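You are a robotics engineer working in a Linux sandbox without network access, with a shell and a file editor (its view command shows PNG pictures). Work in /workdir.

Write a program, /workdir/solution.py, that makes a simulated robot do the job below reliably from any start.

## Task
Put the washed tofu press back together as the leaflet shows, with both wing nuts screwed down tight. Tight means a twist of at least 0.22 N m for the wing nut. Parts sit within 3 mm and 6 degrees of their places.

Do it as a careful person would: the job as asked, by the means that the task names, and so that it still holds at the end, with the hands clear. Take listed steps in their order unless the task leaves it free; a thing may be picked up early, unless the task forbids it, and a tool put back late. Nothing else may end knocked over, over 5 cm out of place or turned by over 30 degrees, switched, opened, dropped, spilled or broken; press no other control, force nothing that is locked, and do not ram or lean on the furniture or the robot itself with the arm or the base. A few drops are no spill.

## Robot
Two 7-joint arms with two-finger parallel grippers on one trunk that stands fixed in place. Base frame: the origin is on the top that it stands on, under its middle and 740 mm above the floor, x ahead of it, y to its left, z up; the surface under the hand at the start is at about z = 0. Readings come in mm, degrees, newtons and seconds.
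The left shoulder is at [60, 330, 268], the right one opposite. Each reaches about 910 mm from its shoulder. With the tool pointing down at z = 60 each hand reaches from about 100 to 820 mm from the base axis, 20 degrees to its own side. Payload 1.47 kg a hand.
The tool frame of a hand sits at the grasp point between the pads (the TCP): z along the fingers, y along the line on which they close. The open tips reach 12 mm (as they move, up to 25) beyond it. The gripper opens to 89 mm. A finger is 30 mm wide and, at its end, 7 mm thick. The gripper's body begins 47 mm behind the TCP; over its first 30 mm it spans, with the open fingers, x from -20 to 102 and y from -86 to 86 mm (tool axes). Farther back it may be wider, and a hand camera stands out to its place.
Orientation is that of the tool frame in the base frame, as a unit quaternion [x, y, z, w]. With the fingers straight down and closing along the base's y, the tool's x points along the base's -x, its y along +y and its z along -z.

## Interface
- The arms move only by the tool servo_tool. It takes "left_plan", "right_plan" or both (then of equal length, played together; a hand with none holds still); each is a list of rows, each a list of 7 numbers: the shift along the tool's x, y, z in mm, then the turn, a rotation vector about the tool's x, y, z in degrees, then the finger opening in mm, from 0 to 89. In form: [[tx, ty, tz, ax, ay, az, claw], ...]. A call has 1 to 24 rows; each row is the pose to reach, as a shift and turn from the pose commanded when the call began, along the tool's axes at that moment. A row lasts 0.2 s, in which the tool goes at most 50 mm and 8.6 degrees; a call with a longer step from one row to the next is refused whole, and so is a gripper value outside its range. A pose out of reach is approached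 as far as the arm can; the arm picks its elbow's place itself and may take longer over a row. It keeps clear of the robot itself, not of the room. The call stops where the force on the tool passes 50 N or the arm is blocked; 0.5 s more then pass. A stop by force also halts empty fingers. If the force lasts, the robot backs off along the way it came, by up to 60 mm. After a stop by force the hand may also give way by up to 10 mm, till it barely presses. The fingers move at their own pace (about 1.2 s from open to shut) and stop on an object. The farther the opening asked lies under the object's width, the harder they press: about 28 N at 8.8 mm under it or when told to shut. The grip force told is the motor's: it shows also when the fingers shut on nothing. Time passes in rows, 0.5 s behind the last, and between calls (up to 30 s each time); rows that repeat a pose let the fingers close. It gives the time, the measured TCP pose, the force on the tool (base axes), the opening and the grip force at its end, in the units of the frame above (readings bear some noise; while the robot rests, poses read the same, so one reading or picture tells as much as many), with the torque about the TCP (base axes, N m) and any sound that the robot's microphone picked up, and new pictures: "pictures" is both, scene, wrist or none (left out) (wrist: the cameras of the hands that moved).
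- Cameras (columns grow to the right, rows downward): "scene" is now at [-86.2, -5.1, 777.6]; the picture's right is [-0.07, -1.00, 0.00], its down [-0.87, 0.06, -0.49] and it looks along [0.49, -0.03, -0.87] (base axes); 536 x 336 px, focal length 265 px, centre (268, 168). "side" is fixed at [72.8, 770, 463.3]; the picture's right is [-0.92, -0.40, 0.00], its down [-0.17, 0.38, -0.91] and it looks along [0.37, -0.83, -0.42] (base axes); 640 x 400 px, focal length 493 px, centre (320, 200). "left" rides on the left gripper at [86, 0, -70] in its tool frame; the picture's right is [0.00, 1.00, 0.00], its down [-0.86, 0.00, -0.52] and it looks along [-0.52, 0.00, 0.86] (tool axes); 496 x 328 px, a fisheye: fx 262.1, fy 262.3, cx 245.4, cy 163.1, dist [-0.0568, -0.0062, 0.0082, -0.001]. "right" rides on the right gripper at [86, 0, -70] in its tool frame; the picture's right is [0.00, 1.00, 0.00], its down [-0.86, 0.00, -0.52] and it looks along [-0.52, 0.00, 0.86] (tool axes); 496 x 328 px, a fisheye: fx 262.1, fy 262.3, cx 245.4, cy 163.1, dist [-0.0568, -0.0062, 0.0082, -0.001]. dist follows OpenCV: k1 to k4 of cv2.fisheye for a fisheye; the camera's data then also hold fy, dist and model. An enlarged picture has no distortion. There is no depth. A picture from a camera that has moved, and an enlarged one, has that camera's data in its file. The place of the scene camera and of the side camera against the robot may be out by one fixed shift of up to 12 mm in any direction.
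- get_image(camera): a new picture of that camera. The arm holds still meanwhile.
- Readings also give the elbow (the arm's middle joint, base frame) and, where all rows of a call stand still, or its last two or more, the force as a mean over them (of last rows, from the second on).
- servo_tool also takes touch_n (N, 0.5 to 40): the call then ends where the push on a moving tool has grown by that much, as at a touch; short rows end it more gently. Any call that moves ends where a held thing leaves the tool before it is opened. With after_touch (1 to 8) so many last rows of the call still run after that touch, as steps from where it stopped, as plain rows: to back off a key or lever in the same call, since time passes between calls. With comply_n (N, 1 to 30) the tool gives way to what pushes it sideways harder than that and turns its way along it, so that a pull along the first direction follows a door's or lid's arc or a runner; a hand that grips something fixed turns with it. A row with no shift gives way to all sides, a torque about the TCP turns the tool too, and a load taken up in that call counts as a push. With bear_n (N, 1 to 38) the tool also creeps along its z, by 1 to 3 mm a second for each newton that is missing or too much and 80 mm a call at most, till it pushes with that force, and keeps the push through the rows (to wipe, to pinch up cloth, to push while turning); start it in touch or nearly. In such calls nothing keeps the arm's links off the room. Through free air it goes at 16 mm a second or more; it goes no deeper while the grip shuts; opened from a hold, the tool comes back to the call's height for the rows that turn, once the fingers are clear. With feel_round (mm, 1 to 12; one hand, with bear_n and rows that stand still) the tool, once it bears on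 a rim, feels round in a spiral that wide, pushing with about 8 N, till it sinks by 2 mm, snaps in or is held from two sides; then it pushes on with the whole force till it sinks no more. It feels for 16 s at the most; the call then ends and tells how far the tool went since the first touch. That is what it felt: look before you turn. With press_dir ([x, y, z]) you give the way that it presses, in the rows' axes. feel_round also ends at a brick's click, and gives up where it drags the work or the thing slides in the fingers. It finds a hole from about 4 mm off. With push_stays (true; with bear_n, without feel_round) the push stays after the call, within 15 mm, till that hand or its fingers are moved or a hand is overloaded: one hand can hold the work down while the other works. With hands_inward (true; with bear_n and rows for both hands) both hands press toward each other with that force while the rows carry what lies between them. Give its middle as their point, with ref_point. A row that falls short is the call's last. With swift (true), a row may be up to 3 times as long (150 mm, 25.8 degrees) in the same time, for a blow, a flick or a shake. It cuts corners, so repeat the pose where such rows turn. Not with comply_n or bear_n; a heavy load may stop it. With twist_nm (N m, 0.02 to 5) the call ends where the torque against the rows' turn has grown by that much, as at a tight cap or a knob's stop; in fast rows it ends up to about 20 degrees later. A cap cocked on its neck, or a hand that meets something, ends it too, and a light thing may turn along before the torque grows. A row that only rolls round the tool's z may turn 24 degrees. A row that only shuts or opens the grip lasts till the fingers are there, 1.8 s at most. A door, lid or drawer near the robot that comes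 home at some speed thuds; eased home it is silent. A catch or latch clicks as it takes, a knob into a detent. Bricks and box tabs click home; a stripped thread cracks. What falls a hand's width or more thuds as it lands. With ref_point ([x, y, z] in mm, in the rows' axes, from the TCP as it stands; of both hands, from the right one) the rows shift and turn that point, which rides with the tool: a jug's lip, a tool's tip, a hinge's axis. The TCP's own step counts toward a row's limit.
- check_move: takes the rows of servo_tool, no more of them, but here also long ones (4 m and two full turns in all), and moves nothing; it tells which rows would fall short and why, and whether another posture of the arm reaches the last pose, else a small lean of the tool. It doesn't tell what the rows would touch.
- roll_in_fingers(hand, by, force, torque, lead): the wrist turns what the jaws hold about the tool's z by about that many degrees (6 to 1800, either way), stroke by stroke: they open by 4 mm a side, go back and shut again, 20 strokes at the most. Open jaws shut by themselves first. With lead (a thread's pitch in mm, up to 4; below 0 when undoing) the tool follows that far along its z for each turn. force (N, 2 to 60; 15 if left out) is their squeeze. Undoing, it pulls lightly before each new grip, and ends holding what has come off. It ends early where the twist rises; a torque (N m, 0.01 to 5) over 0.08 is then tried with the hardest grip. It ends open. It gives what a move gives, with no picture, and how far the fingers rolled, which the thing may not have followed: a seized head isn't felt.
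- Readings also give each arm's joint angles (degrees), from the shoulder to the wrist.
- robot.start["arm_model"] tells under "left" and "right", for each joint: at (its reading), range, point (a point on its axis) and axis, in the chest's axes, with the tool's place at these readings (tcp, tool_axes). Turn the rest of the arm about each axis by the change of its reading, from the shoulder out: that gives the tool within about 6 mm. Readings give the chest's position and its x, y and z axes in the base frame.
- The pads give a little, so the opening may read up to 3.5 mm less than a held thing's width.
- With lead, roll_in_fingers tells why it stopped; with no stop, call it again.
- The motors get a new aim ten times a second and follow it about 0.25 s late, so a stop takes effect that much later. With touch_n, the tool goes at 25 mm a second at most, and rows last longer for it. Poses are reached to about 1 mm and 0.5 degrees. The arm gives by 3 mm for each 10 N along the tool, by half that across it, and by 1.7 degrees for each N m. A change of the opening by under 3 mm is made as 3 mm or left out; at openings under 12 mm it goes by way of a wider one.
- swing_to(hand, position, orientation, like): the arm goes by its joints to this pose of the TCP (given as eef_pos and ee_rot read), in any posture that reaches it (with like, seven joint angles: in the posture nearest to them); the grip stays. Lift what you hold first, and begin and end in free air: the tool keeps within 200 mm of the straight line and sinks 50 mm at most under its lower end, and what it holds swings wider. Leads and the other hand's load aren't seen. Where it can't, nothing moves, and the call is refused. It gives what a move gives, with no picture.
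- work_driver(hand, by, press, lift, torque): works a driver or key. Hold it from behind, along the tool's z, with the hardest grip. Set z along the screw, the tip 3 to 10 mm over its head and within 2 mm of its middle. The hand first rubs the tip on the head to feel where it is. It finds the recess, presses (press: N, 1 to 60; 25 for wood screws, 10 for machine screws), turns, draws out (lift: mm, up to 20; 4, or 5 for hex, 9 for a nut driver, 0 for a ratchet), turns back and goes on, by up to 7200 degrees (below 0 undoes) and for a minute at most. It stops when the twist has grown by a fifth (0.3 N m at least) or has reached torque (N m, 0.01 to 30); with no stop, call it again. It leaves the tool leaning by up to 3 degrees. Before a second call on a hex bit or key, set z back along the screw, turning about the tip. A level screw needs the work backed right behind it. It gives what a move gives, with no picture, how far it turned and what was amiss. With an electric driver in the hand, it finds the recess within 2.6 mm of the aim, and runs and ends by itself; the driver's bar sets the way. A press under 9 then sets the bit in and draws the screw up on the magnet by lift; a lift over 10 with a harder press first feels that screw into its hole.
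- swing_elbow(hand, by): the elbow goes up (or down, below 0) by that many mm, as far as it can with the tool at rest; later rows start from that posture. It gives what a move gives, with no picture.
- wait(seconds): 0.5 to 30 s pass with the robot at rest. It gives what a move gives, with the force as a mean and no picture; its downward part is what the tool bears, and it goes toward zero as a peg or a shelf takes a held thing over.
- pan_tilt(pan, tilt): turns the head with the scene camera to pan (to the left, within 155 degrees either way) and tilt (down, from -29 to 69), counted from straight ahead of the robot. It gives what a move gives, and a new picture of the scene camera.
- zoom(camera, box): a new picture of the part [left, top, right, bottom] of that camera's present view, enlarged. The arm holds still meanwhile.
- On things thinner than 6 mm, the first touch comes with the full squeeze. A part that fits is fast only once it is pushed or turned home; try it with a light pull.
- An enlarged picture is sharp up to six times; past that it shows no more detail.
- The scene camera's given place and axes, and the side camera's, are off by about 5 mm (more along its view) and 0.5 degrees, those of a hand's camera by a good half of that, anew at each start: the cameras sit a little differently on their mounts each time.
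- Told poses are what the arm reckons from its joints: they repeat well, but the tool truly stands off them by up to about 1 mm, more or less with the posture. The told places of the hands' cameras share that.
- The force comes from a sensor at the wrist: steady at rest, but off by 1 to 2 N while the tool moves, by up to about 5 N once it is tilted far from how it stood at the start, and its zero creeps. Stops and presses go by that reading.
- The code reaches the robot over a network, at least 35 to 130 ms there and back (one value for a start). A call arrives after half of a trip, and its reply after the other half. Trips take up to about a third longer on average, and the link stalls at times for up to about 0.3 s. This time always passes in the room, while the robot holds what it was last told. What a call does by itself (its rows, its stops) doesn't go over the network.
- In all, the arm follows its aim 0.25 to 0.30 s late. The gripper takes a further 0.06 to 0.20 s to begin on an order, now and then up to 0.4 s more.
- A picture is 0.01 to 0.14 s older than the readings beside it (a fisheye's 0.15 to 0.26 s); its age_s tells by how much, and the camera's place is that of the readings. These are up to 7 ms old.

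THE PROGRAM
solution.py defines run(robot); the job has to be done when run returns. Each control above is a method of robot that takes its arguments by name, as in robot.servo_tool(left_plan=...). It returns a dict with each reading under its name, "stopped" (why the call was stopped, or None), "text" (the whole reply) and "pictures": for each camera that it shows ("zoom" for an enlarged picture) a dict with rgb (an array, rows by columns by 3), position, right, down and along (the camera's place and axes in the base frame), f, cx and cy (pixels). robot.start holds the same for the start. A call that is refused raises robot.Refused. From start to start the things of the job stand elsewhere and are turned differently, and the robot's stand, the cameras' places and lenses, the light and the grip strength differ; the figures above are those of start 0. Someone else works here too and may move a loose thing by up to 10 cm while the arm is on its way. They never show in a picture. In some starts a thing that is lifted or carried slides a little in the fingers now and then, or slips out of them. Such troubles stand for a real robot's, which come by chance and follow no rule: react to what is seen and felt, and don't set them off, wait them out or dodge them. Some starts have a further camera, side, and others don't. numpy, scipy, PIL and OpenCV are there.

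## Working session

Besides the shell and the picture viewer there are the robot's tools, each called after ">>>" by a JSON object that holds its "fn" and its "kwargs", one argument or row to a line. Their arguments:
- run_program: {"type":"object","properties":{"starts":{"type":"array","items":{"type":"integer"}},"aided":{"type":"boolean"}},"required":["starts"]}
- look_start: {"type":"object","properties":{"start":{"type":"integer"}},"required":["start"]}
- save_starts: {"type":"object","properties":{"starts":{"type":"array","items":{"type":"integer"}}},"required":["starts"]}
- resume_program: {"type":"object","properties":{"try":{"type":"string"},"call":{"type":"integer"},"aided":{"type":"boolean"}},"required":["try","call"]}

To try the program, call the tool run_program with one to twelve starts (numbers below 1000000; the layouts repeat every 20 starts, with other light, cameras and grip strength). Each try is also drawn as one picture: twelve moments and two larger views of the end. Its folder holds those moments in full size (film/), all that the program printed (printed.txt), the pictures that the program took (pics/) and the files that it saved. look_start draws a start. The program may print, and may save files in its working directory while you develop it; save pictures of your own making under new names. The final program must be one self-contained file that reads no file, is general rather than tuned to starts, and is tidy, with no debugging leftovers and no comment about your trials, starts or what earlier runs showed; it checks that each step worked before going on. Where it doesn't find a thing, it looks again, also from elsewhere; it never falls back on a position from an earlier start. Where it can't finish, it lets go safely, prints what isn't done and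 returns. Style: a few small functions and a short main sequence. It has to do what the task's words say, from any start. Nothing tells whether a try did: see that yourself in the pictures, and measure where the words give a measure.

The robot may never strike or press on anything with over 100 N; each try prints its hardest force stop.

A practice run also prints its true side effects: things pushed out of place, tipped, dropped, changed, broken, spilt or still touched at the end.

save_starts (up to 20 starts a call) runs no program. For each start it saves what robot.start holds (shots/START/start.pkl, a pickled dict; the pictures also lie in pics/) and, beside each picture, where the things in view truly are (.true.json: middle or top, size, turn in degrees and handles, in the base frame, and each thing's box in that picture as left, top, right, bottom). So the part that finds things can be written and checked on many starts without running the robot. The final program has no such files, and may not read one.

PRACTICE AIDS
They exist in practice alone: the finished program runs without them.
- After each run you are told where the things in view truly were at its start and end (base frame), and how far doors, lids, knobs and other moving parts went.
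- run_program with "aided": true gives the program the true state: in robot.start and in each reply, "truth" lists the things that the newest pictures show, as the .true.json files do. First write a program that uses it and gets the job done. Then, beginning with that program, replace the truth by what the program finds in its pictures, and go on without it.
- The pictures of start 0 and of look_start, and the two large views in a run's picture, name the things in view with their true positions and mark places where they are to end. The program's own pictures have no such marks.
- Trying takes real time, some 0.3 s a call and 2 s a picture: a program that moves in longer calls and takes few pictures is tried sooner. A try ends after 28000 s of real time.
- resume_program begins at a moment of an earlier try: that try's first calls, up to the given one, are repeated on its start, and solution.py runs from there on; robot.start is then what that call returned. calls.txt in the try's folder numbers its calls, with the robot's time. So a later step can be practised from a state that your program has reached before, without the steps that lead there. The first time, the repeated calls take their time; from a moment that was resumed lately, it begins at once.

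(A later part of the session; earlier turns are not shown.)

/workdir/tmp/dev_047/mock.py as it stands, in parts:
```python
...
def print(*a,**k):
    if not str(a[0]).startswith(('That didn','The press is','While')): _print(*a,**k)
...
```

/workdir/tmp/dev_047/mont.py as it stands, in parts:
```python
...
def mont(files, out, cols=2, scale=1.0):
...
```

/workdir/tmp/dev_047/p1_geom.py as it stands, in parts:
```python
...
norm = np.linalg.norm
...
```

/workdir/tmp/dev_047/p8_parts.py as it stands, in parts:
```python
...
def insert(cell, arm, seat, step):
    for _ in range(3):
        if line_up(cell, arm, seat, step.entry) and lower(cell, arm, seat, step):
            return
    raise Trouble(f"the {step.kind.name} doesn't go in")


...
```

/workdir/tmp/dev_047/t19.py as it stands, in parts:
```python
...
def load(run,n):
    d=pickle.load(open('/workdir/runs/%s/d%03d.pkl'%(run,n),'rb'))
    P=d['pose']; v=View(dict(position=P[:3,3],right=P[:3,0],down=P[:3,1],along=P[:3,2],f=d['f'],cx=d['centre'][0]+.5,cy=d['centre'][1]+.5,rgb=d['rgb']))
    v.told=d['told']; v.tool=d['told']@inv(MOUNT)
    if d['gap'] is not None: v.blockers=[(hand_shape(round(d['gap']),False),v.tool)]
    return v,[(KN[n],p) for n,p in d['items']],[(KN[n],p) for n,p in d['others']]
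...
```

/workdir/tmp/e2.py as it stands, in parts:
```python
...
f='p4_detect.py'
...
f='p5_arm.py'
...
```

View /workdir/runs/047_start106/film.png

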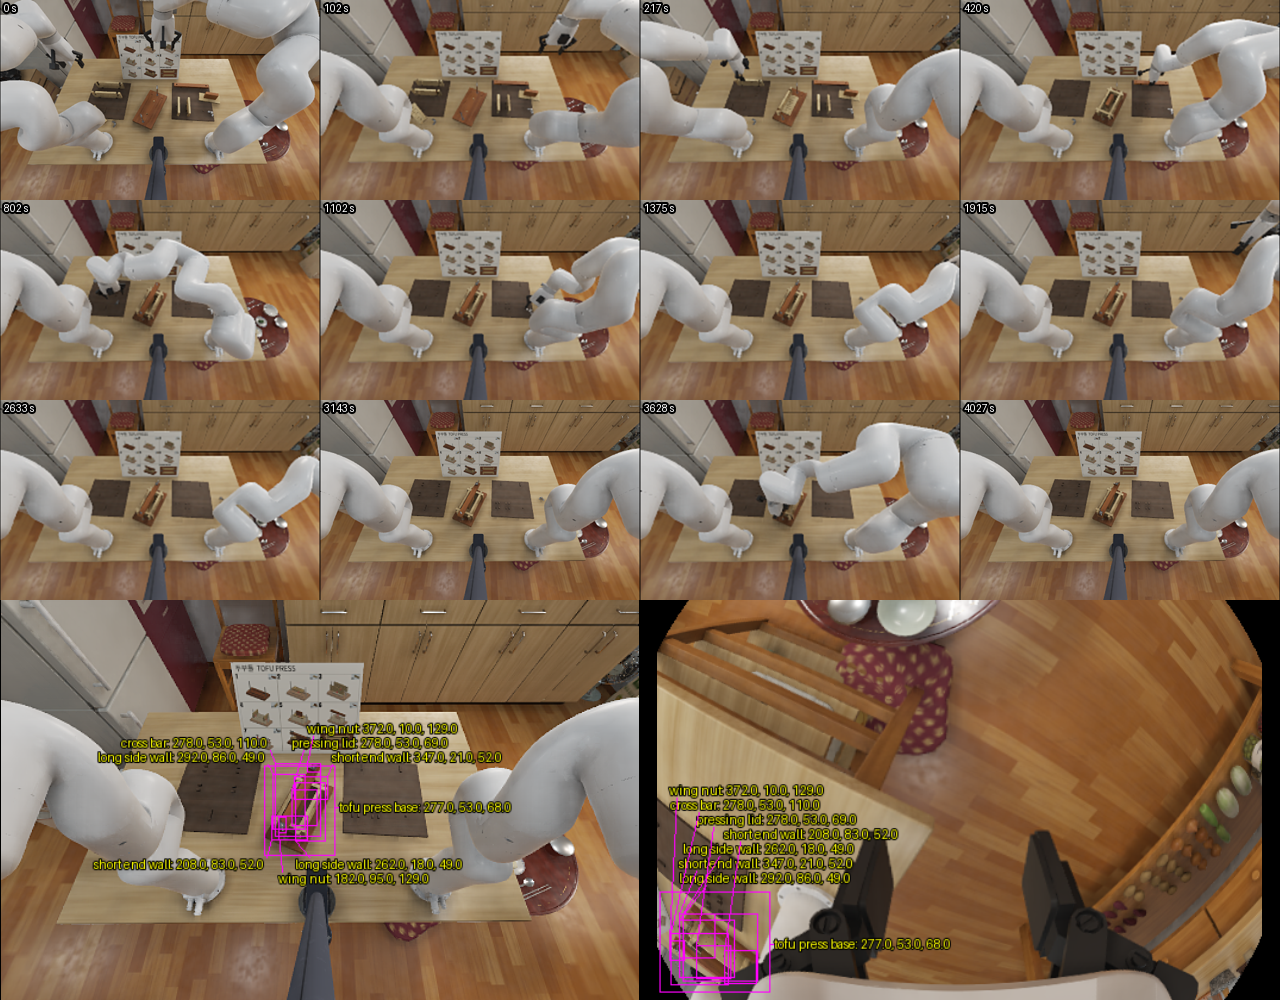

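```bash
cd /workdir; cat > tmp/chk047.py <<'EOF'
import numpy as np
# base, floor, long, short, long, short, lid, bar, nut, nut : x y z yaw
R={103:"301 61 68 -79;301 61 30 -79;337 67 49 -79;315 -14 52 11;265 53 49 -79;286 135 52 11;301 61 69 101;301 61 110 -79;281 163 129 0;321 -42 129 0",
104:"244 121 68 -3;245 121 30 177;247 158 49 177;320 117 52 -93;243 84 49 177;169 125 52 -93;245 121 69 -3;244 122 110 -3;348 116 129 0;141 126 129 0",
106:"277 53 68 156;278 52 30 -24;292 86 49 -24;347 21 52 66;262 18 49 156;208 83 52 -114;278 53 69 -24;278 53 110 -24;372 10 129 0;182 95 129 0",
107:"352 -56 68 -1;353 -56 30 -1;352 -93 49 179;428 -57 52 -91;353 -19 49 179;277 -54 52 89;353 -55 69 179;353 -56 110 179;456 -57 129 0;248 -55 129 0",
108:"267 31 68 160;267 32 30 160;279 66 49 -19;339 6 52 -110;255 -4 49 160;195 56 52 -110;268 32 69 161;268 32 110 160;170 66 129 0;365 -4 129 0",
109:"262 11 68 93;262 11 30 -87;299 12 49 93;266 -65 52 3;225 9 49 -87;258 86 52 3;262 11 69 93;262 11 110 -87;257 115 129 0;267 -93 129 0",
110:"307 67 68 -119;307 67 30 -119;340 50 49 61;270 1 52 151;275 85 49 -119;344 134 52 -29;307 66 69 61;308 68 110 -119;357 158 129 0;257 -24 129 0",
111:"340 33 68 -97;341 33 30 83;377 28 49 -97;330 -43 52 -7;303 37 49 -98;350 108 52 -7;340 33 69 82;341 33 110 82;354 136 129 0;327 -70 129 0",
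112:"388 -38 68 -87;389 -38 30 -87;351 -40 49 -87;391 -114 52 3;425 -37 49 -87;384 38 52 3;388 -38 69 -87;389 -37 110 -87;383 66 129 0;393 -142 129 0",
113:"372 -41 68 -135;372 -41 30 -134;399 -67 49 -135;319 -95 52 -44;346 -15 49 -135;426 13 52 136;373 -40 69 -135;373 -41 110 45;445 33 129 0;299 -115 129 0",
114:"303 3 68 -171;303 3 30 -171;309 -33 49 -171;228 -9 52 99;297 40 49 -171;378 15 52 -81;303 3 69 -171;303 3 110 9;406 20 129 0;200 -13 129 0",
115:"343 110 68 -161;344 110 30 -161;332 145 49 -161;271 86 52 109;355 75 49 -161;415 134 52 -71;344 110 69 -161;343 109 110 -161;245 76 129 0;442 143 129 0"}
S={103:(300,59,-79),104:(246,120,-3),106:(277,52,156),107:(359,-56,-1),108:(270,38,165),109:(256,57,104),110:(308,66,-119),111:(345,61,-98),112:(388,-44,-87),113:(373,-41,-134),114:(305,1,-170),115:(345,108,-161)}
want=np.array([(0,0,30,0),(0,37,49,0),(76,0,51.5,90),(0,37,49,0),(76,0,51.5,90),(0,0,69,0),(0,0,110,0),(104,0,129,0),(104,0,129,0)])
for s,t in R.items():
    a=np.array([p.split() for p in t.split(';')],float); b=a[0]; c,n=np.cos(np.radians(b[3])),np.sin(np.radians(b[3]))
    d=a[1:,:2]-b[:2]; loc=np.c_[np.abs(d@[c,n]),np.abs(d@[-n,c]),a[1:,2]]
    e=np.linalg.norm(loc-want[:,:3],axis=1); y=np.abs((a[1:8,3]-b[3]-want[:7,3]+90)%180-90)
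    print(s,'worst %.1f mm %.0f deg'%(e.max(),y.max()),'| base moved %.0f mm %.0f deg'%(np.hypot(*(b[:2]-S[s][:2])),b[3]-S[s][2]))
EOF
python3 tmp/chk047.py
python3 - <<'EOF'
import collections
L=[l.split() for l in open('/workdir/runs/047_start106/calls.txt')]
b=collections.defaultdict(collections.Counter)
for l in L: b[int(float(l[1])//200)*200][l[3]]+=1
for k in sorted(b): print(k,dict(b[k]))
EOF
ls runs/047_start106/pics | wc -l; ls runs/047_start106/pics | sed -n '1,6p;$p'
```

```text
103 worst 1.1 mm 0 deg | base moved 2 mm 0 deg
104 worst 1.1 mm 0 deg | base moved 2 mm 0 deg
106 worst 1.4 mm 0 deg | base moved 1 mm 0 deg
107 worst 1.4 mm 0 deg | base moved 7 mm 0 deg
108 worst 1.4 mm 1 deg | base moved 8 mm -5 deg
109 worst 1.0 mm 0 deg | base moved 46 mm -11 deg
110 worst 1.4 mm 0 deg | base moved 1 mm 0 deg
111 worst 1.3 mm 1 deg | base moved 28 mm 1 deg
112 worst 1.4 mm 0 deg | base moved 6 mm 0 deg
113 worst 1.4 mm 1 deg | base moved 1 mm -1 deg
114 worst 0.8 mm 0 deg | base moved 3 mm -1 deg
115 worst 1.1 mm 0 deg | base moved 3 mm 0 deg
0 {'swing_to': 18, 'pan_tilt': 1, 'zoom': 39, 'check_move': 24, 'servo_tool': 49, 'wait': 21}
200 {'servo_tool': 92, 'wait': 24, 'zoom': 24, 'swing_to': 9, 'check_move': 25}
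400 {'wait': 18, 'zoom': 24, 'swing_to': 16, 'check_move': 30, 'servo_tool': 75}
600 {'wait': 9, 'zoom': 15, 'check_move': 31, 'servo_tool': 67, 'swing_to': 15}
800 {'servo_tool': 84, 'wait': 19, 'zoom': 26, 'check_move': 15, 'swing_to': 8}
1000 {'servo_tool': 64, 'wait': 10, 'zoom': 19, 'check_move': 26, 'swing_to': 12}
1200 {'swing_to': 18, 'check_move': 32, 'servo_tool': 25, 'wait': 18, 'zoom': 51}
1400 {'swing_to': 18, 'check_move': 32, 'servo_tool': 25, 'wait': 18, 'zoom': 51}
1600 {'swing_to': 16, 'check_move': 28, 'servo_tool': 22, 'wait': 16, 'zoom': 46}
1800 {'swing_to': 16, 'check_move': 30, 'servo_tool': 23, 'wait': 16, 'zoom': 43}
2000 {'swing_to': 16, 'check_move': 26, 'servo_tool': 21, 'wait': 16, 'zoom': 49}
2200 {'swing_to': 16, 'check_move': 28, 'servo_tool': 22, 'wait': 16, 'zoom': 46}
2400 {'swing_to': 17, 'check_move': 29, 'servo_tool': 23, 'wait': 17, 'zoom': 50}
2600 {'swing_to': 16, 'check_move': 30, 'servo_tool': 23, 'wait': 16, 'zoom': 43}
2800 {'swing_to': 14, 'check_move': 22, 'servo_tool': 18, 'wait': 14, 'zoom': 44}
3000 {'swing_to': 16, 'check_move': 24, 'servo_tool': 28, 'wait': 14, 'zoom': 51, 'pan_tilt': 1}
3200 {'zoom': 52, 'check_move': 29, 'servo_tool': 24, 'wait': 17, 'swing_to': 17}
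3400 {'swing_to': 6, 'check_move': 9, 'servo_tool': 68, 'wait': 18, 'zoom': 44, 'pan_tilt': 1}
3600 {'servo_tool': 140, 'wait': 6, 'zoom': 6, 'check_move': 4, 'swing_to': 1}
3800 {'servo_tool': 141, 'swing_to': 5, 'check_move': 14, 'wait': 9, 'zoom': 9}
4000 {'servo_tool': 17, 'wait': 1, 'zoom': 1, 'check_move': 1, 'swing_to': 1}
1480
000_left.json
000_left.png
000_right.json
000_right.png
000_scene.json
000_scene.png
994_zoom.png
```

```bash
cd /workdir; sed -n 1,215p dev/p9_nuts.py
```

```text
from p8_parts import *
# ---------------------------------------------------------------- the wing nuts

THREAD_START, PITCH = 124.7, 1.25
STROKE, LAG, FORK, FORK_OPEN = 230.0, 27.0, 20.5, 56.0
SNUG, TIGHT = 0.1, 0.33
NUT_STEPS = [Step(NUT, shift(side * STUD_X, 0, THREAD_START), STUD_TOP - THREAD_START, 0, 4) for side in SIDES]
HUB_GRASPS = [Grasp(shift(z=2) @ turn("x", 180) @ turn("z", spin) @ shift(z=-finger_reach(18)), 18, 0) for spin in (0, 180)]


def stands(nut):
    return tilt_of(nut.pose) < 12


def even_out(cell, nut):
    """Takes the wings as level and the nut as resting on the table or a board, as near as it does."""
    lowest, tips = nut.outline[:, 2].min(), apply(nut.pose, (0, 0, 17))
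    ground = BOARD_TOP if cell.on_board(nut.middle[None]) else 0
    ground = ground if lowest < ground + 6 else lowest
    if stands(nut):
        nut.pose = upright(*nut.pose[:2, 3], ground, yaw_of(nut.pose))
    elif tilt_of(nut.pose) < 168:
        heading = np.degrees(np.arctan2(nut.pose[0, 2], -nut.pose[1, 2]))
        nut.pose = upright(*tips[:2], tips[2] + ground - lowest, heading) @ turn("x", tilt_of(nut.pose)) @ shift(z=-17)
    return ground


def loose_grasps(nut, ground):
    """Ways to grab the nut from any side and at a slant; it may turn in them, so they serve only to shift it."""
    grasps = []
    for heading in yaw_of(nut.pose) + np.arange(0, 360, 18):
        frame = upright(*nut.middle[:2], ground + 1.5, heading)
        across = apply(inv(frame), nut.outline)[:, 1]
        width, middle = round(np.ptp(across)), (across.min() + across.max()) / 2
        skew = abs(np.sin(np.radians(2 * (heading - yaw_of(nut.pose)))))
        for lean, short in itertools.product((-36, -28, -20, 0, 20, 28, 36, 44), (0, 7, 12)):
            corner, back = (15 - abs(lean) / 3) * np.sin(np.radians(abs(lean))), short * np.sign(lean)
            tool = frame @ pointing_down(-back, middle, corner, 0, lean) @ shift(lean / 3, 0, -finger_reach(width))
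            grasps.append(Grasp(inv(nut.pose) @ tool, width, 3 + 2 * skew + short / 3, 14, width - 17))
    return grasps


def tipping_plans(cell, nut):
    """Ways to take a lying nut by its wing tips and set it down tipped up, or first at a handier place.

    A nut that lies with its wings down takes two such moves.
    """
    level = Thing(NUT, nut.pose)
    ground, tilt = even_out(cell, level), tilt_of(nut.pose)
    over = upright(*apply(level.pose, (0, 0, 17))[:2], ground + 1.5 + finger_reach(41), yaw_of(level.pose))
    grasps = [Grasp(inv(level.pose) @ over @ shift(y=-offset) @ turn("x", 180) @ turn("z", spin), 41, abs(offset - 5) / 4, play)
              for offset in (-9, -5, 0, 5, 9, 12) for spin in (90, -90) for play in (13, 9)]
    grasps = [grasp._replace(cost=grasp.cost + 3 * (grasp.play < 13)) for grasp in grasps]
    nut.pose = level.pose
    plans = shifting_plans(cell, nut, free_places(cell, nut, turn("x", 86 if tilt > 105 else max(0, tilt - 63))), grasps, 70)
    plans, detour = [plan for plan in plans if plan.cost < 28], DETOUR * (1 + nut.shifts)
    if not plans or plans[0].cost > detour + 5:
        hand, tool, obstacles = swept_hand(41, 13), min(grasps, key=lambda grasp: grasp.cost).tool, cell.obstacles(nut)
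        places = [place for place in other_places(cell, nut, turn("x", tilt))
                  if place[0, 2] > 0.4 and crowding(hand, raised(place, 3) @ tool, obstacles) < np.inf]
        plans += [plan._replace(cost=plan.cost + detour)
                  for plan in shifting_plans(cell, nut, places, grasps + loose_grasps(nut, ground)) if plan.cost < 30]
    return sorted(plans, key=lambda plan: plan.cost)


def sweep(cell, arm, stud):
    """The cost of a stroke at the stud, and the tool's yaw at which it starts."""
    hand, options = hand_shape(round(FORK_OPEN)).skin, []
    place = *stud[:2, 3], BAR_TOP + 4 + finger_reach(FORK)
    obstacles = [(thing.kind, thing.pose) for thing in cell.of(LEAFLET) if thing.pose is not None] + cell.frame
    for swivel in (0, 20, -20, 40, -40):
        start = outward(arm, stud[:3, 3]) + swivel + STROKE / 2
        tools = [pointing_down(*place, start - angle) for angle in np.linspace(0, STROKE, 9)]
        costs = cell.postures(arm, tools)[1]
        room = min(clearance(apply(tool, hand), obstacles, 30) for tool in tools)
        options.append((costs.max() + abs(swivel) / 20 + (30 - room if room > 8 else np.inf), start))
    return min(options)


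def turn_nut(arm, degrees, limit, pace=20, **options):
    """Turns the hand clockwise; tells whether the twist grew by the limit."""
    count = int(np.clip(np.ceil(degrees / pace), 1, 24))
    arm.play([[0, 0, 0, 0, 0, degrees * (row + 1) / count, arm.opening] for row in range(count)], twist_nm=limit, **options)
    note("turn", degrees, limit, str(arm.reply["stopped"])[:60], arm.pose[2, 3], arm.angles[6], arm.reading("force"), str(arm.reading("wrist_torque")), arm.gap)  #D
    return bool(arm.reply["stopped"])


def start_nut(cell, nut, step):
    """Brings the nut from wherever it is onto its stud and gives it the first turn."""
    def planner(cell, nut):
        if not stands(nut):
            return tipping_plans(cell, nut)
        ground, stud = even_out(cell, nut), cell.base.pose @ step.seat
        able = [arm for arm in cell.arms if sweep(cell, arm, stud)[0] < np.inf]
        plans = plans_for(cell, nut, nut.pose, [stud @ turn("z", yaw) for yaw in range(0, 360, 60)], HUB_GRASPS)
        return ([plan for plan in plans if plan.arm in able and plan.cost < 20 + DETOUR * nut.shifts]
                or shifting_plans(cell, nut, other_places(cell, nut, np.eye(4)), HUB_GRASPS + loose_grasps(nut, ground)))

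    if not cell.holder(nut):
        fetch(cell, nut, planner)
    arm = cell.holder(nut)
    yaw = sweep(cell, arm, cell.base.pose @ step.seat)[1] + yaw_of(turn("x", 180) @ arm.hold)
    insert(cell, arm, step.seat @ turn("z", yaw - yaw_of(cell.base.pose)), step)
    turn_nut(arm, STROKE, 0.2, bear_n=3)
    nut.pose = upright(*(cell.base.pose @ step.seat)[:3, 3], yaw_of(arm.load_pose) + LAG)
    nut.step, nut.seat, arm.held = step, inv(cell.base.pose) @ nut.pose, None
    nut.turned_by = arm
    arm.fingers(FORK_OPEN)
    measure_nut(cell, arm, nut)


def gauged(pose, view):
    """The nut's pose, slid along the line of sight until the stud's tip in it is at its known height."""
    fits = [fit(STUD_TIP, shift(*pose[:2, 3], STUD_TOP + lift), [view], (0.2, 0.2, 1, 0.01, 0.01, 0.01), [(NUT, pose)])
            for lift in (-1.5, 0, 1.5)]
    tip, share, _ = max(fits, key=lambda result: result[1])
    sight = (pose - view.pose)[:3, 3]
    note("gauged", pose[2, 3], pose[2, 3] + STUD_TOP - tip[2, 3], share)  #D
    return shift(*sight / sight[2] * (STUD_TOP - tip[2, 3])) @ pose if share > 0.5 else pose


def measure_nut(cell, arm, nut):
    """Looks how far down its stud the nut is and how its wings stand, from where the hand is or else from the side."""
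    for swivel in (None, 40, -40, 0):
        if swivel is not None and not (face(cell, arm, nut.middle, 230, [(swivel, 0), (swivel, 15), (0, 0)])
                                       and measure_base(cell, arm, arm.look(cell.base.outline))):
            continue
        view = arm.look(apply(nut.pose, box_corners((-24, 24), (-24, 24), (-10, 26))))
        for yaws, spread, least in (((0, -25, 25), (1, 1, 1.5, 1, 1, 8), SURE), (range(0, 180, 20), (2, 2, 4, 3, 3, 8), LIKELY)):
            merit, pose = surest(examine(NUT, nut.pose @ turn("z", yaw), view, spread, cell.occluders(nut)) for yaw in yaws)
            dump("nut", view, [(NUT, pose)], merit, pose[2, 3], untwist(inv(nut.pose) @ pose))  #D
            if merit > least and tilt_of(pose) < 8 and pose[2, 3] < THREAD_START + 4:
                nut.pose = upright(*gauged(pose, view)[:3, 3], yaw_of(pose))
                nut.seat = inv(cell.base.pose) @ nut.pose
                return
    nut.lose()
    raise Trouble("a wing nut is not on its stud")


def fork(cell, arm, nut, start):
    """Sets the jaws on either side of the nut's wings; gives the degrees that are left of the stroke."""
    def astride():
        return pointing_down(*nut.pose[:2, 3], nut.pose[2, 3] + 4 + finger_reach(FORK), start - spent) @ inv(arm.bias)

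    spent = (start - yaw_of(nut.pose)) % 180
    if norm((astride() - arm.aim)[:3, 3]) > 6:
        arm.fingers(FORK_OPEN)
        cell.travel(arm, raised(astride(), 30))
        measure_nut(cell, arm, nut)
        spent += (start - spent - yaw_of(nut.pose) + 90) % 180 - 90
        cell.travel(arm, raised(astride(), 30))
        if not arm.line(astride(), 4, touch_n=5):
            raise Trouble("the jaws don't get round a wing nut")
    else:
        back = (yaw_of(astride()) - yaw_of(arm.aim) + 60) % 360 - 60
        count = int(abs(back) / 22) + 1
        arm.play([[0, 0, 0, 0, 0, -back * (row + 1) / count, FORK_OPEN] for row in range(count)])
        arm.go(astride())
    arm.fingers(FORK)
    return STROKE - spent


def release_nut(cell, arm, nut, degrees):
    """Opens the jaws after the nut has been turned by about that much, and looks at it."""
    nut.pose = nut.pose @ turn("z", -degrees)
    arm.fingers(FORK_OPEN)
    measure_nut(cell, arm, nut)


def turned_since(arm, yaw):
    return (yaw - yaw_of(arm.pose) + 20) % 360 - 20


def run_down(cell, nut):
    """Screws the nut down its stud to the bar, with the jaws loosely round it."""
    arm, stops = nut.turned_by, 0
    start = sweep(cell, arm, nut.pose)[1]
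    for _ in range(24):
        left = (nut.pose[2, 3] - BAR_TOP) / PITCH * 360
        if left < 40 or stops and nut.pose[2, 3] < BAR_TOP + 3.5:
            return
        if stops == 2:
            break
        degrees, yaw = min(fork(cell, arm, nut, start), left + LAG), yaw_of(arm.pose)
        stops = stops + 1 if turn_nut(arm, degrees, SNUG, pace=10 if left < 350 else 20) else 0
        release_nut(cell, arm, nut, max(0, turned_since(arm, yaw) - LAG))
    raise Trouble("a wing nut doesn't go down its stud")


def tighten(cell, nut, torque):
    """Grips the nut hard and turns it in small steps until it takes the torque twice in a row, or far more once."""
    arm = nut.turned_by
    start = sweep(cell, arm, nut.pose)[1]
    for _ in range(8):
        degrees, yaw = fork(cell, arm, nut, start), yaw_of(arm.pose)
        idle, taken, tight = arm.reading("wrist_torque")[2], [0.0], False
        arm.fingers(2 * HUB_RADIUS - 10)
        note("gripped", arm.gap, arm.reading("force"), arm.reading("wrist_torque"))  #D
        while not tight and turned_since(arm, yaw) < degrees and sum(np.array(taken) > 0.2) < 45:
            turned = turned_since(arm, yaw)
            step = 4 if turned < 14 else 3 if turned > 35 and taken[-1] < max(0.12, torque - 0.1) else 1
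            arm.play([[0, 0, 0, 0, 0, step, arm.opening]] * 3)
            taken.append(arm.reading("wrist_torque")[2] - idle)
            tight = min(taken[-2:]) >= torque or taken[-1] > torque + 0.12
        note("steps", idle, turned_since(arm, yaw), arm.gap, arm.reading("force"), np.array(taken[4:]))  #D
        release_nut(cell, arm, nut, max(0, turned_since(arm, yaw) - LAG + 4))
        if tight and nut.pose[2, 3] < BAR_TOP + 3.5:
            return
    raise Trouble("a wing nut doesn't get tight")


# ---------------------------------------------------------------- the job

def persist(cell, action, *arguments):
    """Tries the action until it works, clearing up after each failure; gives up when it no longer gets on."""
```

```bash
cd /workdir; awk '$2>1080 && $2<1420' runs/047_start106/calls.txt | awk '{printf "%s:%s:%s ", $1,int($2),substr($4,1,5)}'; echo; sed -n '/^def take(/,/^def nudge/p' dev/p8_parts.py | head -120; cat dev/mont.py; ls runs/047_start106/pics | grep png | sort -n | awk 'NR%40==0' | tr '\n' ' '
```

```text
823:1090:check 824:1091:servo 825:1092:swing 826:1092:check 827:1093:servo 828:1093:check 829:1095:servo 830:1098:servo 831:1101:servo 832:1102:servo 833:1104:servo 834:1105:servo 835:1106:servo 836:1106:check 837:1107:servo 838:1108:swing 839:1108:check 840:1110:servo 841:1112:servo 842:1113:servo 843:1114:servo 844:1116:check 845:1117:servo 846:1120:swing 847:1120:check 848:1121:servo 849:1121:check 850:1123:servo 851:1124:wait 852:1124:zoom 853:1126:check 854:1127:servo 855:1128:swing 856:1128:check 857:1129:servo 858:1129:check 859:1131:servo 860:1134:servo 861:1137:servo 862:1138:servo 863:1139:servo 864:1140:servo 865:1141:servo 866:1142:check 867:1142:servo 868:1143:servo 869:1145:servo 870:1148:swing 871:1152:swing 872:1152:check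 873:1153:servo 874:1154:wait 875:1154:zoom 876:1156:swing 877:1156:check 878:1157:servo 879:1158:wait 880:1158:zoom 881:1158:zoom 882:1159:zoom 883:1159:zoom 884:1166:swing 885:1170:swing 886:1170:check 887:1171:servo 888:1171:check 889:1173:servo 890:1174:wait 891:1174:zoom 892:1175:check 893:1176:servo 894:1179:swing 895:1179:check 896:1179:servo 897:1180:wait 898:1181:zoom 899:1181:zoom 900:1181:zoom 901:1181:zoom 902:1193:swing 903:1193:check 904:1194:servo 905:1195:wait 906:1195:zoom 907:1195:zoom 908:1195:zoom 909:1195:zoom 910:1210:swing 911:1210:check 912:1211:servo 913:1212:wait 914:1212:zoom 915:1212:zoom 916:1212:zoom 917:1213:zoom 918:1219:swing 919:1219:check 920:1220:servo 921:1220:check 922:1221:wait 923:1221:zoom 924:1222:check 925:1223:servo 926:1225:swing 927:1225:check 928:1226:servo 929:1227:wait 930:1227:zoom 931:1227:zoom 932:1227:zoom 933:1227:zoom 934:1234:swing 935:1234:check 936:1235:servo 937:1235:check 938:1236:wait 939:1236:zoom 940:1237:check 941:1239:servo 942:1242:swing 943:1242:check 944:1243:servo 945:1244:wait 946:1244:zoom 947:1244:zoom 948:1244:zoom 949:1245:zoom 950:1257:swing 951:1258:check 952:1258:servo 953:1259:wait 954:1259:zoom 955:1260:zoom 956:1260:zoom 957:1260:zoom 958:1265:swing 959:1265:check 960:1266:servo 961:1266:check 962:1267:wait 963:1268:zoom 964:1269:check 965:1270:servo 966:1271:swing 967:1272:check 968:1272:servo 969:1273:wait 970:1273:zoom 971:1274:zoom 972:1274:zoom 973:1274:zoom 974:1287:swing 975:1287:check 976:1288:servo 977:1289:wait 978:1289:zoom 979:1289:zoom 980:1289:zoom 981:1289:zoom 982:1295:swing 983:1295:check 984:1296:servo 985:1296:check 986:1297:wait 987:1297:zoom 988:1299:check 989:1300:servo 990:1302:swing 991:1302:check 992:1303:servo 993:1305:wait 994:1305:zoom 995:1305:zoom 996:1305:zoom 997:1305:zoom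 998:1318:swing 999:1318:check 1000:1319:servo 1001:1320:wait 1002:1320:zoom 1003:1320:zoom 1004:1320:zoom 1005:1320:zoom 1006:1333:swing 1007:1333:check 1008:1333:servo 1009:1334:check 1010:1335:wait 1011:1335:zoom 1012:1336:check 1013:1337:servo 1014:1339:swing 1015:1339:check 1016:1340:servo 1017:1341:wait 1018:1341:zoom 1019:1341:zoom 1020:1341:zoom 1021:1341:zoom 1022:1346:swing 1023:1346:check 1024:1348:servo 1025:1348:check 1026:1349:wait 1027:1349:zoom 1028:1351:check 1029:1352:servo 1030:1354:swing 1031:1355:check 1032:1356:servo 1033:1357:wait 1034:1357:zoom 1035:1357:zoom 1036:1357:zoom 1037:1358:zoom 1038:1375:swing 1039:1375:check 1040:1376:servo 1041:1376:check 1042:1377:wait 1043:1377:zoom 1044:1378:check 1045:1379:servo 1046:1383:swing 1047:1383:check 1048:1383:servo 1049:1385:wait 1050:1385:zoom 1051:1385:zoom 1052:1385:zoom 1053:1385:zoom 1054:1400:swing 1055:1400:check 1056:1401:servo 1057:1402:wait 1058:1402:zoom 1059:1402:zoom 1060:1402:zoom 1061:1402:zoom 1062:1408:swing 1063:1408:check 1064:1409:servo 1065:1409:check 1066:1410:wait 1067:1410:zoom 1068:1412:check 1069:1413:servo 1070:1414:swing 1071:1414:check 1072:1415:servo 1073:1416:wait 1074:1416:zoom 1075:1416:zoom 1076:1416:zoom 1077:1416:zoom 
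def take(cell, thing, planner):
    """Looks closely at the thing and picks it up by the best of the planner's plans; gives that plan, or None."""
    seen_from, misses = None, 0
    for _ in range(14):
        if thing.pose is None:
            seek(cell, thing)
            seen_from = None
        plans = planner(cell, thing)
        if not plans:
            arm = face_anyhow(cell, thing.middle, 280) if seen_from is None else None
            if arm is None:
                break
        else:
            arm, grasp, angles = plans[0][1:4]
            note("plan", thing.kind.name, arm.name, plans[0].cost, untwist(grasp.tool), angles, plans[0].sequel is not None)  #D
            try:
                cell.travel(arm, cell.over(thing.pose @ grasp.tool, HOVER), angles)
                if not arm.reaches(thing.pose @ grasp.tool):
                    raise NoWay("out of reach")
            except NoWay:
                note("refused", sys.exc_info()[1])  #D
                arm.shun(thing.pose @ grasp.tool)
                continue
            if seen_from is not None and gap_between(seen_from, arm.aim)[0] < 25:
                if pick(arm, thing, grasp):
                    thing.sought_at.clear()
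                    return plans[0]
                misses += 1
                if misses >= 2:
                    arm.shun(thing.pose @ grasp.tool)
                if misses == 4:
                    break
        if arm.opening < OPEN:
            arm.fingers(OPEN)
        refind(cell, arm, thing)
        seen_from = arm.aim
    return None


def measure_hold(cell, arm, view):
    """Finds how the thing lies in the fingers, between which it may have slid."""
    thing, closing = arm.held, np.abs(arm.hold[1, :3]) > 0.7
    for slide, swivel in ((2.5, 3), (8, 8), (25, 12)):
        spread = np.r_[np.where(closing, 0.6, slide), np.where(closing, swivel, 3 if thing.kind is NUT else 0.7)]
        pose, share, _ = fit(thing.kind, view.tool @ arm.hold, [view], spread, cell.around())
        dump("hold", view, [(thing.kind, pose)], share, untwist(inv(view.tool @ arm.hold) @ pose))  #D
        if share > 0.45:
            arm.hold, thing.pose = inv(view.tool) @ pose, pose
            return
    raise Trouble(f"the {thing.kind.name} can't be made out in the hand")


def let_go(arm):
    thing, thing.pose = arm.held, arm.load_pose
    arm.held = None
    arm.fingers(arm.width + (18 if thing.kind is NUT else 7))
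    arm.rise(35)


def lay_down(cell, arm, target):
    """Lowers what the hand holds at the target until it touches, and lets go."""
    thing, goal = arm.held, target @ inv(arm.hold) @ inv(arm.bias)
    cell.travel(arm, raised(goal, 25), descent=25)
    if arm.line(raised(goal, 5), 4, touch_n=4):
        arm.line(raised(goal, -12), 1.2, touch_n=2)
    let_go(arm)
    thing.pose = thing.kind.settled(target)


def set_down(arm):
    """Lowers what the hand holds where it is, until it rests, and lets go."""
    arm.line(raised(arm.aim, -arm.aim[2, 3]), 5, touch_n=4)
    arm.check_hold()
    let_go(arm)


def put_aside(cell, arm):
    """Lays what the hand holds on a free place, or else down where it is."""
    thing, hand = arm.held, swept_hand(round(arm.width), 8)
    for attitude in (thing.kind.settled(arm.load_pose), arm.load_pose):
        places = free_places(cell, thing, attitude)
        tools = [raised(place, 5) @ inv(arm.hold) for place in places]
        costs = [crowding(hand, tool, cell.obstacles()) for tool in tools] + cell.postures(arm, tools, 110)[1] if tools else []
        if min(costs, default=np.inf) < np.inf:
            with contextlib.suppress(NoWay):
                return lay_down(cell, arm, places[np.argmin(costs)])
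    set_down(arm)


def shifting_plans(cell, thing, places, grasps, steepest=50):
    """Ways to take the thing and lay it down at one of the places."""
    plans = plans_for(cell, thing, thing.pose, [raised(place, 5) for place in places], grasps, steepest)
    return [plan._replace(target=raised(plan.target, -5), sequel=LAY_DOWN) for plan in plans]


def skewed_grasps(thing):
    """Ways to take a leaning thing as if it lay flat; it may turn in them, so they serve only to shift it."""
    flats = [inv(thing.pose) @ raised(thing.kind.settled(thing.pose), lift) for lift in (1, 4)]
    return [Grasp(flat @ grasp.tool, grasp.width, grasp.cost + 3, 20) for flat in flats for grasp in grasps_of(thing.kind)]


def pushes(cell, thing):
    """Headings and distances by which the thing could be pushed into the open, the best first."""
    obstacles, skin, options = cell.obstacles(thing), apply(raised(thing.pose, 3), thing.kind.skin[::2]), []
    least = clearance(skin, obstacles, 2) - 1.5
    halos = [np.vstack([skin + way * out + (0, 0, up) for out, up in ((9, 0), (17, 0), (25, 0), (50, 60))])
             for way in circle((0, 0, 0), 1, 8)]
    edges = [yaw_of(pose) + np.arange(0, 360, 90) for shape, pose in obstacles
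             if shape in (BASE, *BOARDS) and shape.distance(apply(inv(pose), skin)).min() < 25]
    for heading in np.concatenate([yaw_of(thing.pose) + np.arange(0, 360, 22.5), *edges]):
        for distance in range(15, 260, 15):
            move = apply(turn("z", heading), (distance, 0, 0))
            spot = (thing.middle + move)[:2]
            if clearance(skin + move, obstacles, 2) < least or max(*(TABLE[0] - spot), *(spot - TABLE[1])) > -20 - distance / 3:
                break
            blocked = np.mean([clearance(halo + move, obstacles, 1) < 0 for halo in halos])
            cramped = max(0, 190 - norm(cell.feet - spot, axis=1).min()) + max(0, 130 - spot[0])
            known = sum(np.exp(-norm(spot - place) / 30) for place in thing.stuck_at)
            options.append((12 * np.sqrt(blocked) + distance / 30 + cramped / 8 + 8 * known, heading, distance))
    return sorted(options)
import sys, cv2, numpy as np
def mont(files, out, cols=2, scale=1.0):
    ims=[cv2.imread(f) if isinstance(f,str) else f for f in files]
    ims=[cv2.resize(i,None,fx=scale,fy=scale,interpolation=cv2.INTER_CUBIC if scale>1 else cv2.INTER_AREA) for i in ims]
    h=max(i.shape[0] for i in ims); w=max(i.shape[1] for i in ims)
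    rows=(len(ims)+cols-1)//cols
    M=np.zeros((rows*h,cols*w,3),np.uint8)
    for k,i in enumerate(ims):
        M[(k//cols)*h:(k//cols)*h+i.shape[0],(k%cols)*w:(k%cols)*w+i.shape[1]]=i
    cv2.imwrite(out,M)
if __name__=='__main__':
    mont(sys.argv[4:],sys.argv[1],int(sys.argv[2]),float(sys.argv[3]))
142_zoom.png 439_zoom.png 752_zoom.png 986_zoom.png 1107_zoom.png 1216_zoom.png 1336_zoom.png 1448_zoom.png 1564_zoom.png 1669_zoom.png 1782_zoom.png 1895_zoom.png 2009_zoom.png 2121_zoom.png 2227_zoom.png 2324_zoom.png 2436_zoom.png 2546_zoom.png 
```

```bash
cd /workdir; cat dev/p4_detect.py; cat runs/047_start106/pics/994_zoom.json
```

```text
from p2_shapes import *
from p3_fit import *
# ---------------------------------------------------------------- finding things in a picture

Sighting = collections.namedtuple("Sighting", "merit pose")
BINS = 8


def overhead(views, points, pixel):
    """Joins views from one place into one that looks straight down on the points, with that many mm to a pixel."""
    eye = views[0].pose[:3, 3]
    ground = (points[:, :2] - eye[:2]) * eye[2] / np.maximum(eye[2] - points[:, 2:], eye[2] / 3)
    low, high = np.clip([ground.min(0) - 10, ground.max(0) + 10], [[-900], [-880]], [[1180], [1200]])
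    xs, ys = np.arange(low[0], high[0], pixel), np.arange(high[1], low[1], -pixel)
    grid = np.stack(np.broadcast_arrays(xs + eye[0], ys[:, None] + eye[1], 0.0), -1)
    rgb, depth = np.zeros(grid.shape, np.float32), np.full(grid.shape[:2], -np.inf)
    for view in views:
        pixels = view.project(grid).astype(np.float32)
        inside = np.minimum(pixels + 1, np.array(view.rgb.shape[1::-1]) - pixels).min(2)
        inside = np.where(view.contains(pixels, 0), inside, np.minimum(inside, 0))
        part = cv2.remap(view.rgb, pixels[..., 0], pixels[..., 1], cv2.INTER_LINEAR, borderMode=cv2.BORDER_REPLICATE)
        rgb[inside > depth], depth = part[inside > depth], np.maximum(depth, inside)
    joined = View({"position": eye, "right": (1, 0, 0), "down": (0, -1, 0), "along": (0, 0, -1), "rgb": rgb,
                   "f": eye[2] / pixel, "cx": 0.5 - low[0] / pixel, "cy": 0.5 + high[1] / pixel},
                  blockers=views[0].blockers)
    joined.shown = cv2.morphologyEx(np.uint8(depth > 0), cv2.MORPH_CLOSE, np.ones((5, 5))) > 0
    return joined


def silhouette(view, items):
    mask = np.zeros(view.shown.shape, np.uint8)
    for shape, pose in items:
        for hull in shape.hulls:
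            pixels = np.clip(view.project(apply(pose, hull.points)), -30000, 30000).astype(np.int32)
            cv2.fillConvexPoly(mask, cv2.convexHull(pixels), 1)
    return mask > 0


def open_ground(view, others):
    """Where the view shows the table and what lies on it."""
    return view.shown & ~silhouette(view, view.blockers + [item for item in others if item[0] is LEAFLET])


def edge_maps(view, others, slack):
    """For each direction, how near each pixel is to an edge that the other things don't account for."""
    gain = 100 / 8 / (view.smooth.mean(2, keepdims=True) + 100)
    across, down = (cv2.Sobel(view.smooth, -1, *order) * gain for order in ((1, 0), (0, 1)))
    known = np.zeros(view.shown.shape, np.uint8)
    for shape, pose in others:
        for pixel in view.project(apply(pose, view.visible_edges(shape, pose, without(others, pose))[0])):
            cv2.circle(known, pixel.round().astype(int).tolist(), 2, 1, -1)
    ground, size, maps = open_ground(view, others), (2 * slack + 1,) * 2, []
    for angle in np.arange(BINS) * np.pi / BINS:
        along, normal = (norm(across * np.cos(a) + down * np.sin(a), axis=2) for a in (angle, angle + np.pi / 2))
        strength = np.clip((normal - 1.5 * along - 1) / 4, 0, 1) * (ground & (known == 0))
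        strength = np.maximum(strength, 0.35 * (~ground | (known > 0))).astype(np.float32)
        maps.append(cv2.blur(cv2.dilate(strength, cv2.getStructuringElement(cv2.MORPH_ELLIPSE, size)), size))
    return np.float32(maps - 0.3 * np.mean(maps, axis=0))


def without(items, pose):
    return [item for item in items if item[1] is not pose]


@functools.lru_cache(None)
def template(kind, direction):
    """A spread of the edge points that show from that direction."""
    eye = kind.middle + 600 * unit(np.array(direction, float))
    points, ways = kind.edges_from(eye)
    shown = np.flatnonzero(~kind.hides(eye, points, -0.08))
    chosen = shown[np.linspace(0, len(shown) - 1, 70).astype(int)]
    return points[chosen], ways[chosen]


def best_match(kind, pose, view, maps, offsets):
    """The score and the pose where the kind's edges match best, among shifts of the pose along the table."""
    eye = view.pose[:3, 3]
    points, ways = template(kind, tuple(np.round(4 * unit(apply(inv(pose), eye) - kind.middle))))
    points = apply(pose, points)
    pixels = view.project(points)
    along = view.project(points + 0.1 * ways @ pose[:3, :3].T) - pixels
    bins = np.round(np.arctan2(along[:, 1], along[:, 0]) / np.pi * BINS).astype(int) % BINS
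    moves = offsets * view.f / np.maximum(eye[2] - points[:, 2:], 20)
    columns = np.clip(pixels[:, :1] + moves + 0.5, 0, maps.shape[2] - 1).astype(int)
    rows = np.clip(pixels[:, 1:] - moves + 0.5, 0, maps.shape[1] - 1).astype(int) + bins[:, None] * maps.shape[1]
    scores = maps.take(rows[:, None] * maps.shape[2] + columns[:, :, None]).mean(0)
    x, y = np.unravel_index(scores.argmax(), scores.shape)
    return Sighting(scores[x, y], shift(offsets[x], offsets[y]) @ pose)


def candidates(kind, attitudes, view, maps, spots, offsets):
    """Rough poses of the kind about the spots, the likeliest first."""
    step, found = np.degrees(1.5 * (offsets[1] - offsets[0]) / kind.extent.max()), []
    for attitude in attitudes:
        yaws = np.arange(-45, 45, step) if kind is LEAFLET else np.arange(0, 180 if kind.twofold(attitude) else 360, step)
        for spot in spots:
            matches = [best_match(kind, upright(*spot, yaw) @ attitude, view, maps, offsets) for yaw in yaws]
            scores = np.array([match.merit for match in matches])
            peaks = (scores >= np.roll(scores, 1)) & (scores >= np.roll(scores, -1))
            found += [match for match, peak in zip(matches, peaks) if peak]
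    return sorted(found, key=lambda match: -match.merit)


def metal_spots(view, others, heights):
    """Points at these heights where something small is much bluer than its surroundings."""
    blue = np.uint8(np.clip(500 * (view.smooth[..., 2] + 5) / (view.smooth.sum(2) + 15), 0, 255))
    lifted = cv2.morphologyEx(cv2.GaussianBlur(blue, (0, 0), 1.2), cv2.MORPH_TOPHAT, np.ones((35, 35)))
    metal = cv2.GaussianBlur(np.float32(np.minimum(lifted, 30) * open_ground(view, others)), (0, 0), 8)
    rows, columns = np.nonzero((metal == cv2.dilate(metal, np.ones((31, 31)))) & (metal > 4))
    order, eye = np.argsort(-metal[rows, columns])[:8], view.pose[:3, 3]
    slopes = (np.c_[columns, rows][order] - view.centre) * (1, -1) / view.f
    return [np.r_[eye[:2] + slope * (eye[2] - z - 9), z] for slope in slopes for z in heights]


def levelled(spread, pose):
    """A spread along and about the table's axes, told in the pose's own."""
    return np.sqrt(np.reshape(spread, (2, 3)) ** 2 @ pose[:3, :3] ** 2).ravel()


def examine(kind, guess, view, spread, others, more_views=()):
    """The fitted pose and its merit: the share of its edges that were found, less where little of it is in view."""
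    pose = fit(kind, guess, [view, *more_views], levelled(spread, guess), others)[0]
    pose, share, _ = fit(kind, pose, [view, *more_views], levelled(spread, pose) / 2, others)
    eye = apply(inv(pose), view.pose[:3, 3])
    whole = (~kind.hides(eye, kind.edges_from(eye)[0], -0.08)).sum()
    return Sighting(share * min(1.0, 0.3 + 1.2 * len(view.visible_edges(kind, pose, others)[0]) / whole), pose)


def plausible(kind, pose, view, others):
    """Whether the thing would lie on something, with no good part of it inside the others, and is not one of them."""
    points, middle = apply(pose, kind.skin), apply(pose, kind.middle)
    ray = unit(middle - view.pose[:3, 3])
    if any(shape is kind and norm(np.cross(ray, apply(at, kind.middle) - middle)) < 12 for shape, at in others):
        return False
    depths = [shape.distance(apply(inv(at), points)) + 4 * (shape in BOARDS) for shape, at in others]
    depth = np.min([points[:, 2] + 5] + depths, axis=0)
    return (depth < 2).mean() < 0.6 and (depth < -2.5).mean() < 0.2 and (depth.min() < 8 or points[:, 2].min() < 24)


def locate(kind, view, area, others, askew=False):
    """The best sighting of a thing of that kind whose middle lies in the area, given by two opposite corners.

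    If askew, the thing may also lean on the others or lie on top of them.
    """
    low, high = np.array(area, float)
    reach, loose = norm(kind.extent[:2]), kind in PARTS
    heights = (4, 26, 50, 78, 104) if askew else (4,) if kind is NUT else (8 * loose,)
    volume = box_corners(*zip(low - reach, high + reach), (0, 2 * kind.extent[2] + 20 + heights[-1]))
    above = overhead([view], volume, 1.0 if kind is NUT else 1.5)
    if kind is NUT:
        spots = [spot for spot in metal_spots(above, others, heights) if (spot[:2] > low).all() and (spot[:2] < high).all()]
        maps, offsets, spread = edge_maps(above, others, 1), np.arange(-12, 13, 2.0), np.array([2, 2, 3, 6, 6, 6])
    else:
        spots = list(itertools.product(*(np.arange(start, end, 100) + 50 for start, end in zip(low, high)), heights))
        maps, offsets = edge_maps(above, others, 2), np.arange(-48, 49, 4.0)
        spread = np.array([4, 4, 5, 4, 4, 2.5] if loose else [4, 4, 2, 0.5, 0.5, 2])
    attitudes = kind.rests + (kind.leanings() if askew else [])
    tried, best = [], Sighting(0.0, None)
    for _, guess in candidates(kind, attitudes, above, maps, spots, offsets):
        if len(tried) == (30 if askew else 8):
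            break
        if all(max(gap_between(guess @ twin, earlier)) > 12 for earlier in tried for twin in kind.twins):
            tried.append(guess)
            sighting = examine(kind, guess, view, spread * (1, 1, 2, 2, 2, 1) if askew else spread, others)
            if DBG: print('   ', kind.name, round(sighting.merit, 2), sighting.pose[:3, 3].round(), round(yaw_of(sighting.pose)), round(tilt_of(sighting.pose)), plausible(kind, sighting.pose, view, others))  #D
            if sighting.merit > best.merit and (not loose or plausible(kind, sighting.pose, view, others)):
                best = sighting
    return best
DBG = False  #D
{"position": [247.9, -757.2, 161.8], "right": [0.9726, 0.2325, -0.0006], "down": [0.1997, -0.834, 0.5143], "along": [0.1191, -0.5004, -0.8576], "f": 1094.7, "cx": 244.3, "cy": 219.1, "age_s": 0.195}
```

```bash
cd /workdir/runs/047_start106/pics; python3 - <<'EOF'
import json,glob,numpy as np,sys
sys.path.insert(0,'/workdir/dev')
from mont import mont
ids=sorted(int(f.split('_')[0]) for f in glob.glob('*_zoom.json'))
single=[i for i in ids if i>780 and i-1 not in ids and i+1 not in ids]
for i in single:
    j=json.load(open(f'{i}_zoom.json')); p=np.array(j['position']); a=np.array(j['along']); 
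    d=a+np.array(j['right'])*(248-j['cx'])/j['f']+np.array(j['down'])*(248-j['cy'])/j['f']
    g=p-d*p[2]/d[2]
    print(i,g[:2].round().astype(int),end='; ')
mont([f'{i}_zoom.png' for i in single[:24]],'/workdir/tmp/m.png',6,0.45)
EOF
```

```text
785 [329 115]; 793 [329 117]; 800 [330 115]; 807 [331 112]; 814 [330 113]; 821 [331 112]; 829 [330 113]; 836 [331 111]; 845 [ 229 -346]; 860 [ 225 -350]; 874 [ 224 -347]; 905 [ 369 -425]; 928 [279  78]; 945 [ 281 -669]; 977 [ 193 -830]; 994 [ 272 -857]; 1018 [ 400 -851]; 1042 [ 461 -769]; 1067 [ 487 -691]; 1083 [ 461 -877]; 1100 [ 435 -920]; 1124 [ 376 -761]; 1148 [ 444 -706]; 1165 [ 435 -883]; 1189 [ 473 -856]; 1205 [ 433 -909]; 1222 [ 417 -930]; 1246 [ 363 -822]; 1271 [ 439 -755]; 1287 [ 405 -916]; 1295 [ 378 -966]; 1319 [ 317 -801]; 1344 [ 420 -751]; 1368 [ 447 -773]; 1393 [ 467 -786]; 1417 [ 480 -730]; 1433 [ 458 -893]; 1457 [ 385 -756]; 1482 [ 439 -776]; 1498 [ 307 -925]; 1514 [ 336 -956]; 1531 [ 357 -936]; 1555 [ 337 -838]; 1579 [ 417 -826]; 1603 [ 456 -820]; 1620 [ 429 -868]; 1652 [ 275 -918]; 1677 [ 401 -904]; 1701 [ 448 -870]; 1725 [ 483 -839]; 1741 [ 426 -897]; 1766 [ 463 -852]; 1790 [ 492 -761]; 1814 [ 499 -698]; 1830 [ 404 -810]; 1847 [ 404 -870]; 1871 [ 455 -852]; 1895 [ 482 -772]; 1919 [ 486 -721]; 1936 [ 450 -890]; 1960 [ 382 -755]; 1984 [ 505 -741]; 2000 [ 467 -901]; 2016 [ 439 -934]; 2033 [ 417 -922]; 2057 [ 362 -829]; 2081 [ 439 -759]; 2105 [ 457 -776]; 2130 [ 476 -734]; 2162 [ 295 -832]; 2186 [ 411 -831]; 2210 [ 464 -754]; 2265 [ 337 -430]; 2285 [278  80]; 2308 [ 321 -637]; 2332 [ 392 -714]; 2356 [ 444 -687]; 2372 [ 435 -871]; 2397 [ 467 -835]; 2421 [ 489 -752]; 2475 [ 356 -432]; 2518 [ 85 165]; 2525 [ 98 172]; 2532 [ 97 172]; 2539 [ 95 171]; 2546 [ 98 171]; 2553 [ 98 171]; 2560 [ 97 170]; 2567 [ 98 170]; 2574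 [ 98 169]; 2581 [ 99 168]; 2588 [ 87 152]; 2596 [147 -12]; 2604 [445 -45]; 2694 [337 110]; 2733 [ 368 -104]; 2741 [201   8]; 2789 [87 42]; 2797 [409 -70]; 2819 [ 366 -104]; 2827 [134  23]; 2866 [74 93]; 2874 [408 -70]; 2896 [ 363 -102]; 2904 [106  55]; 2932 [ 76 109]; 
```

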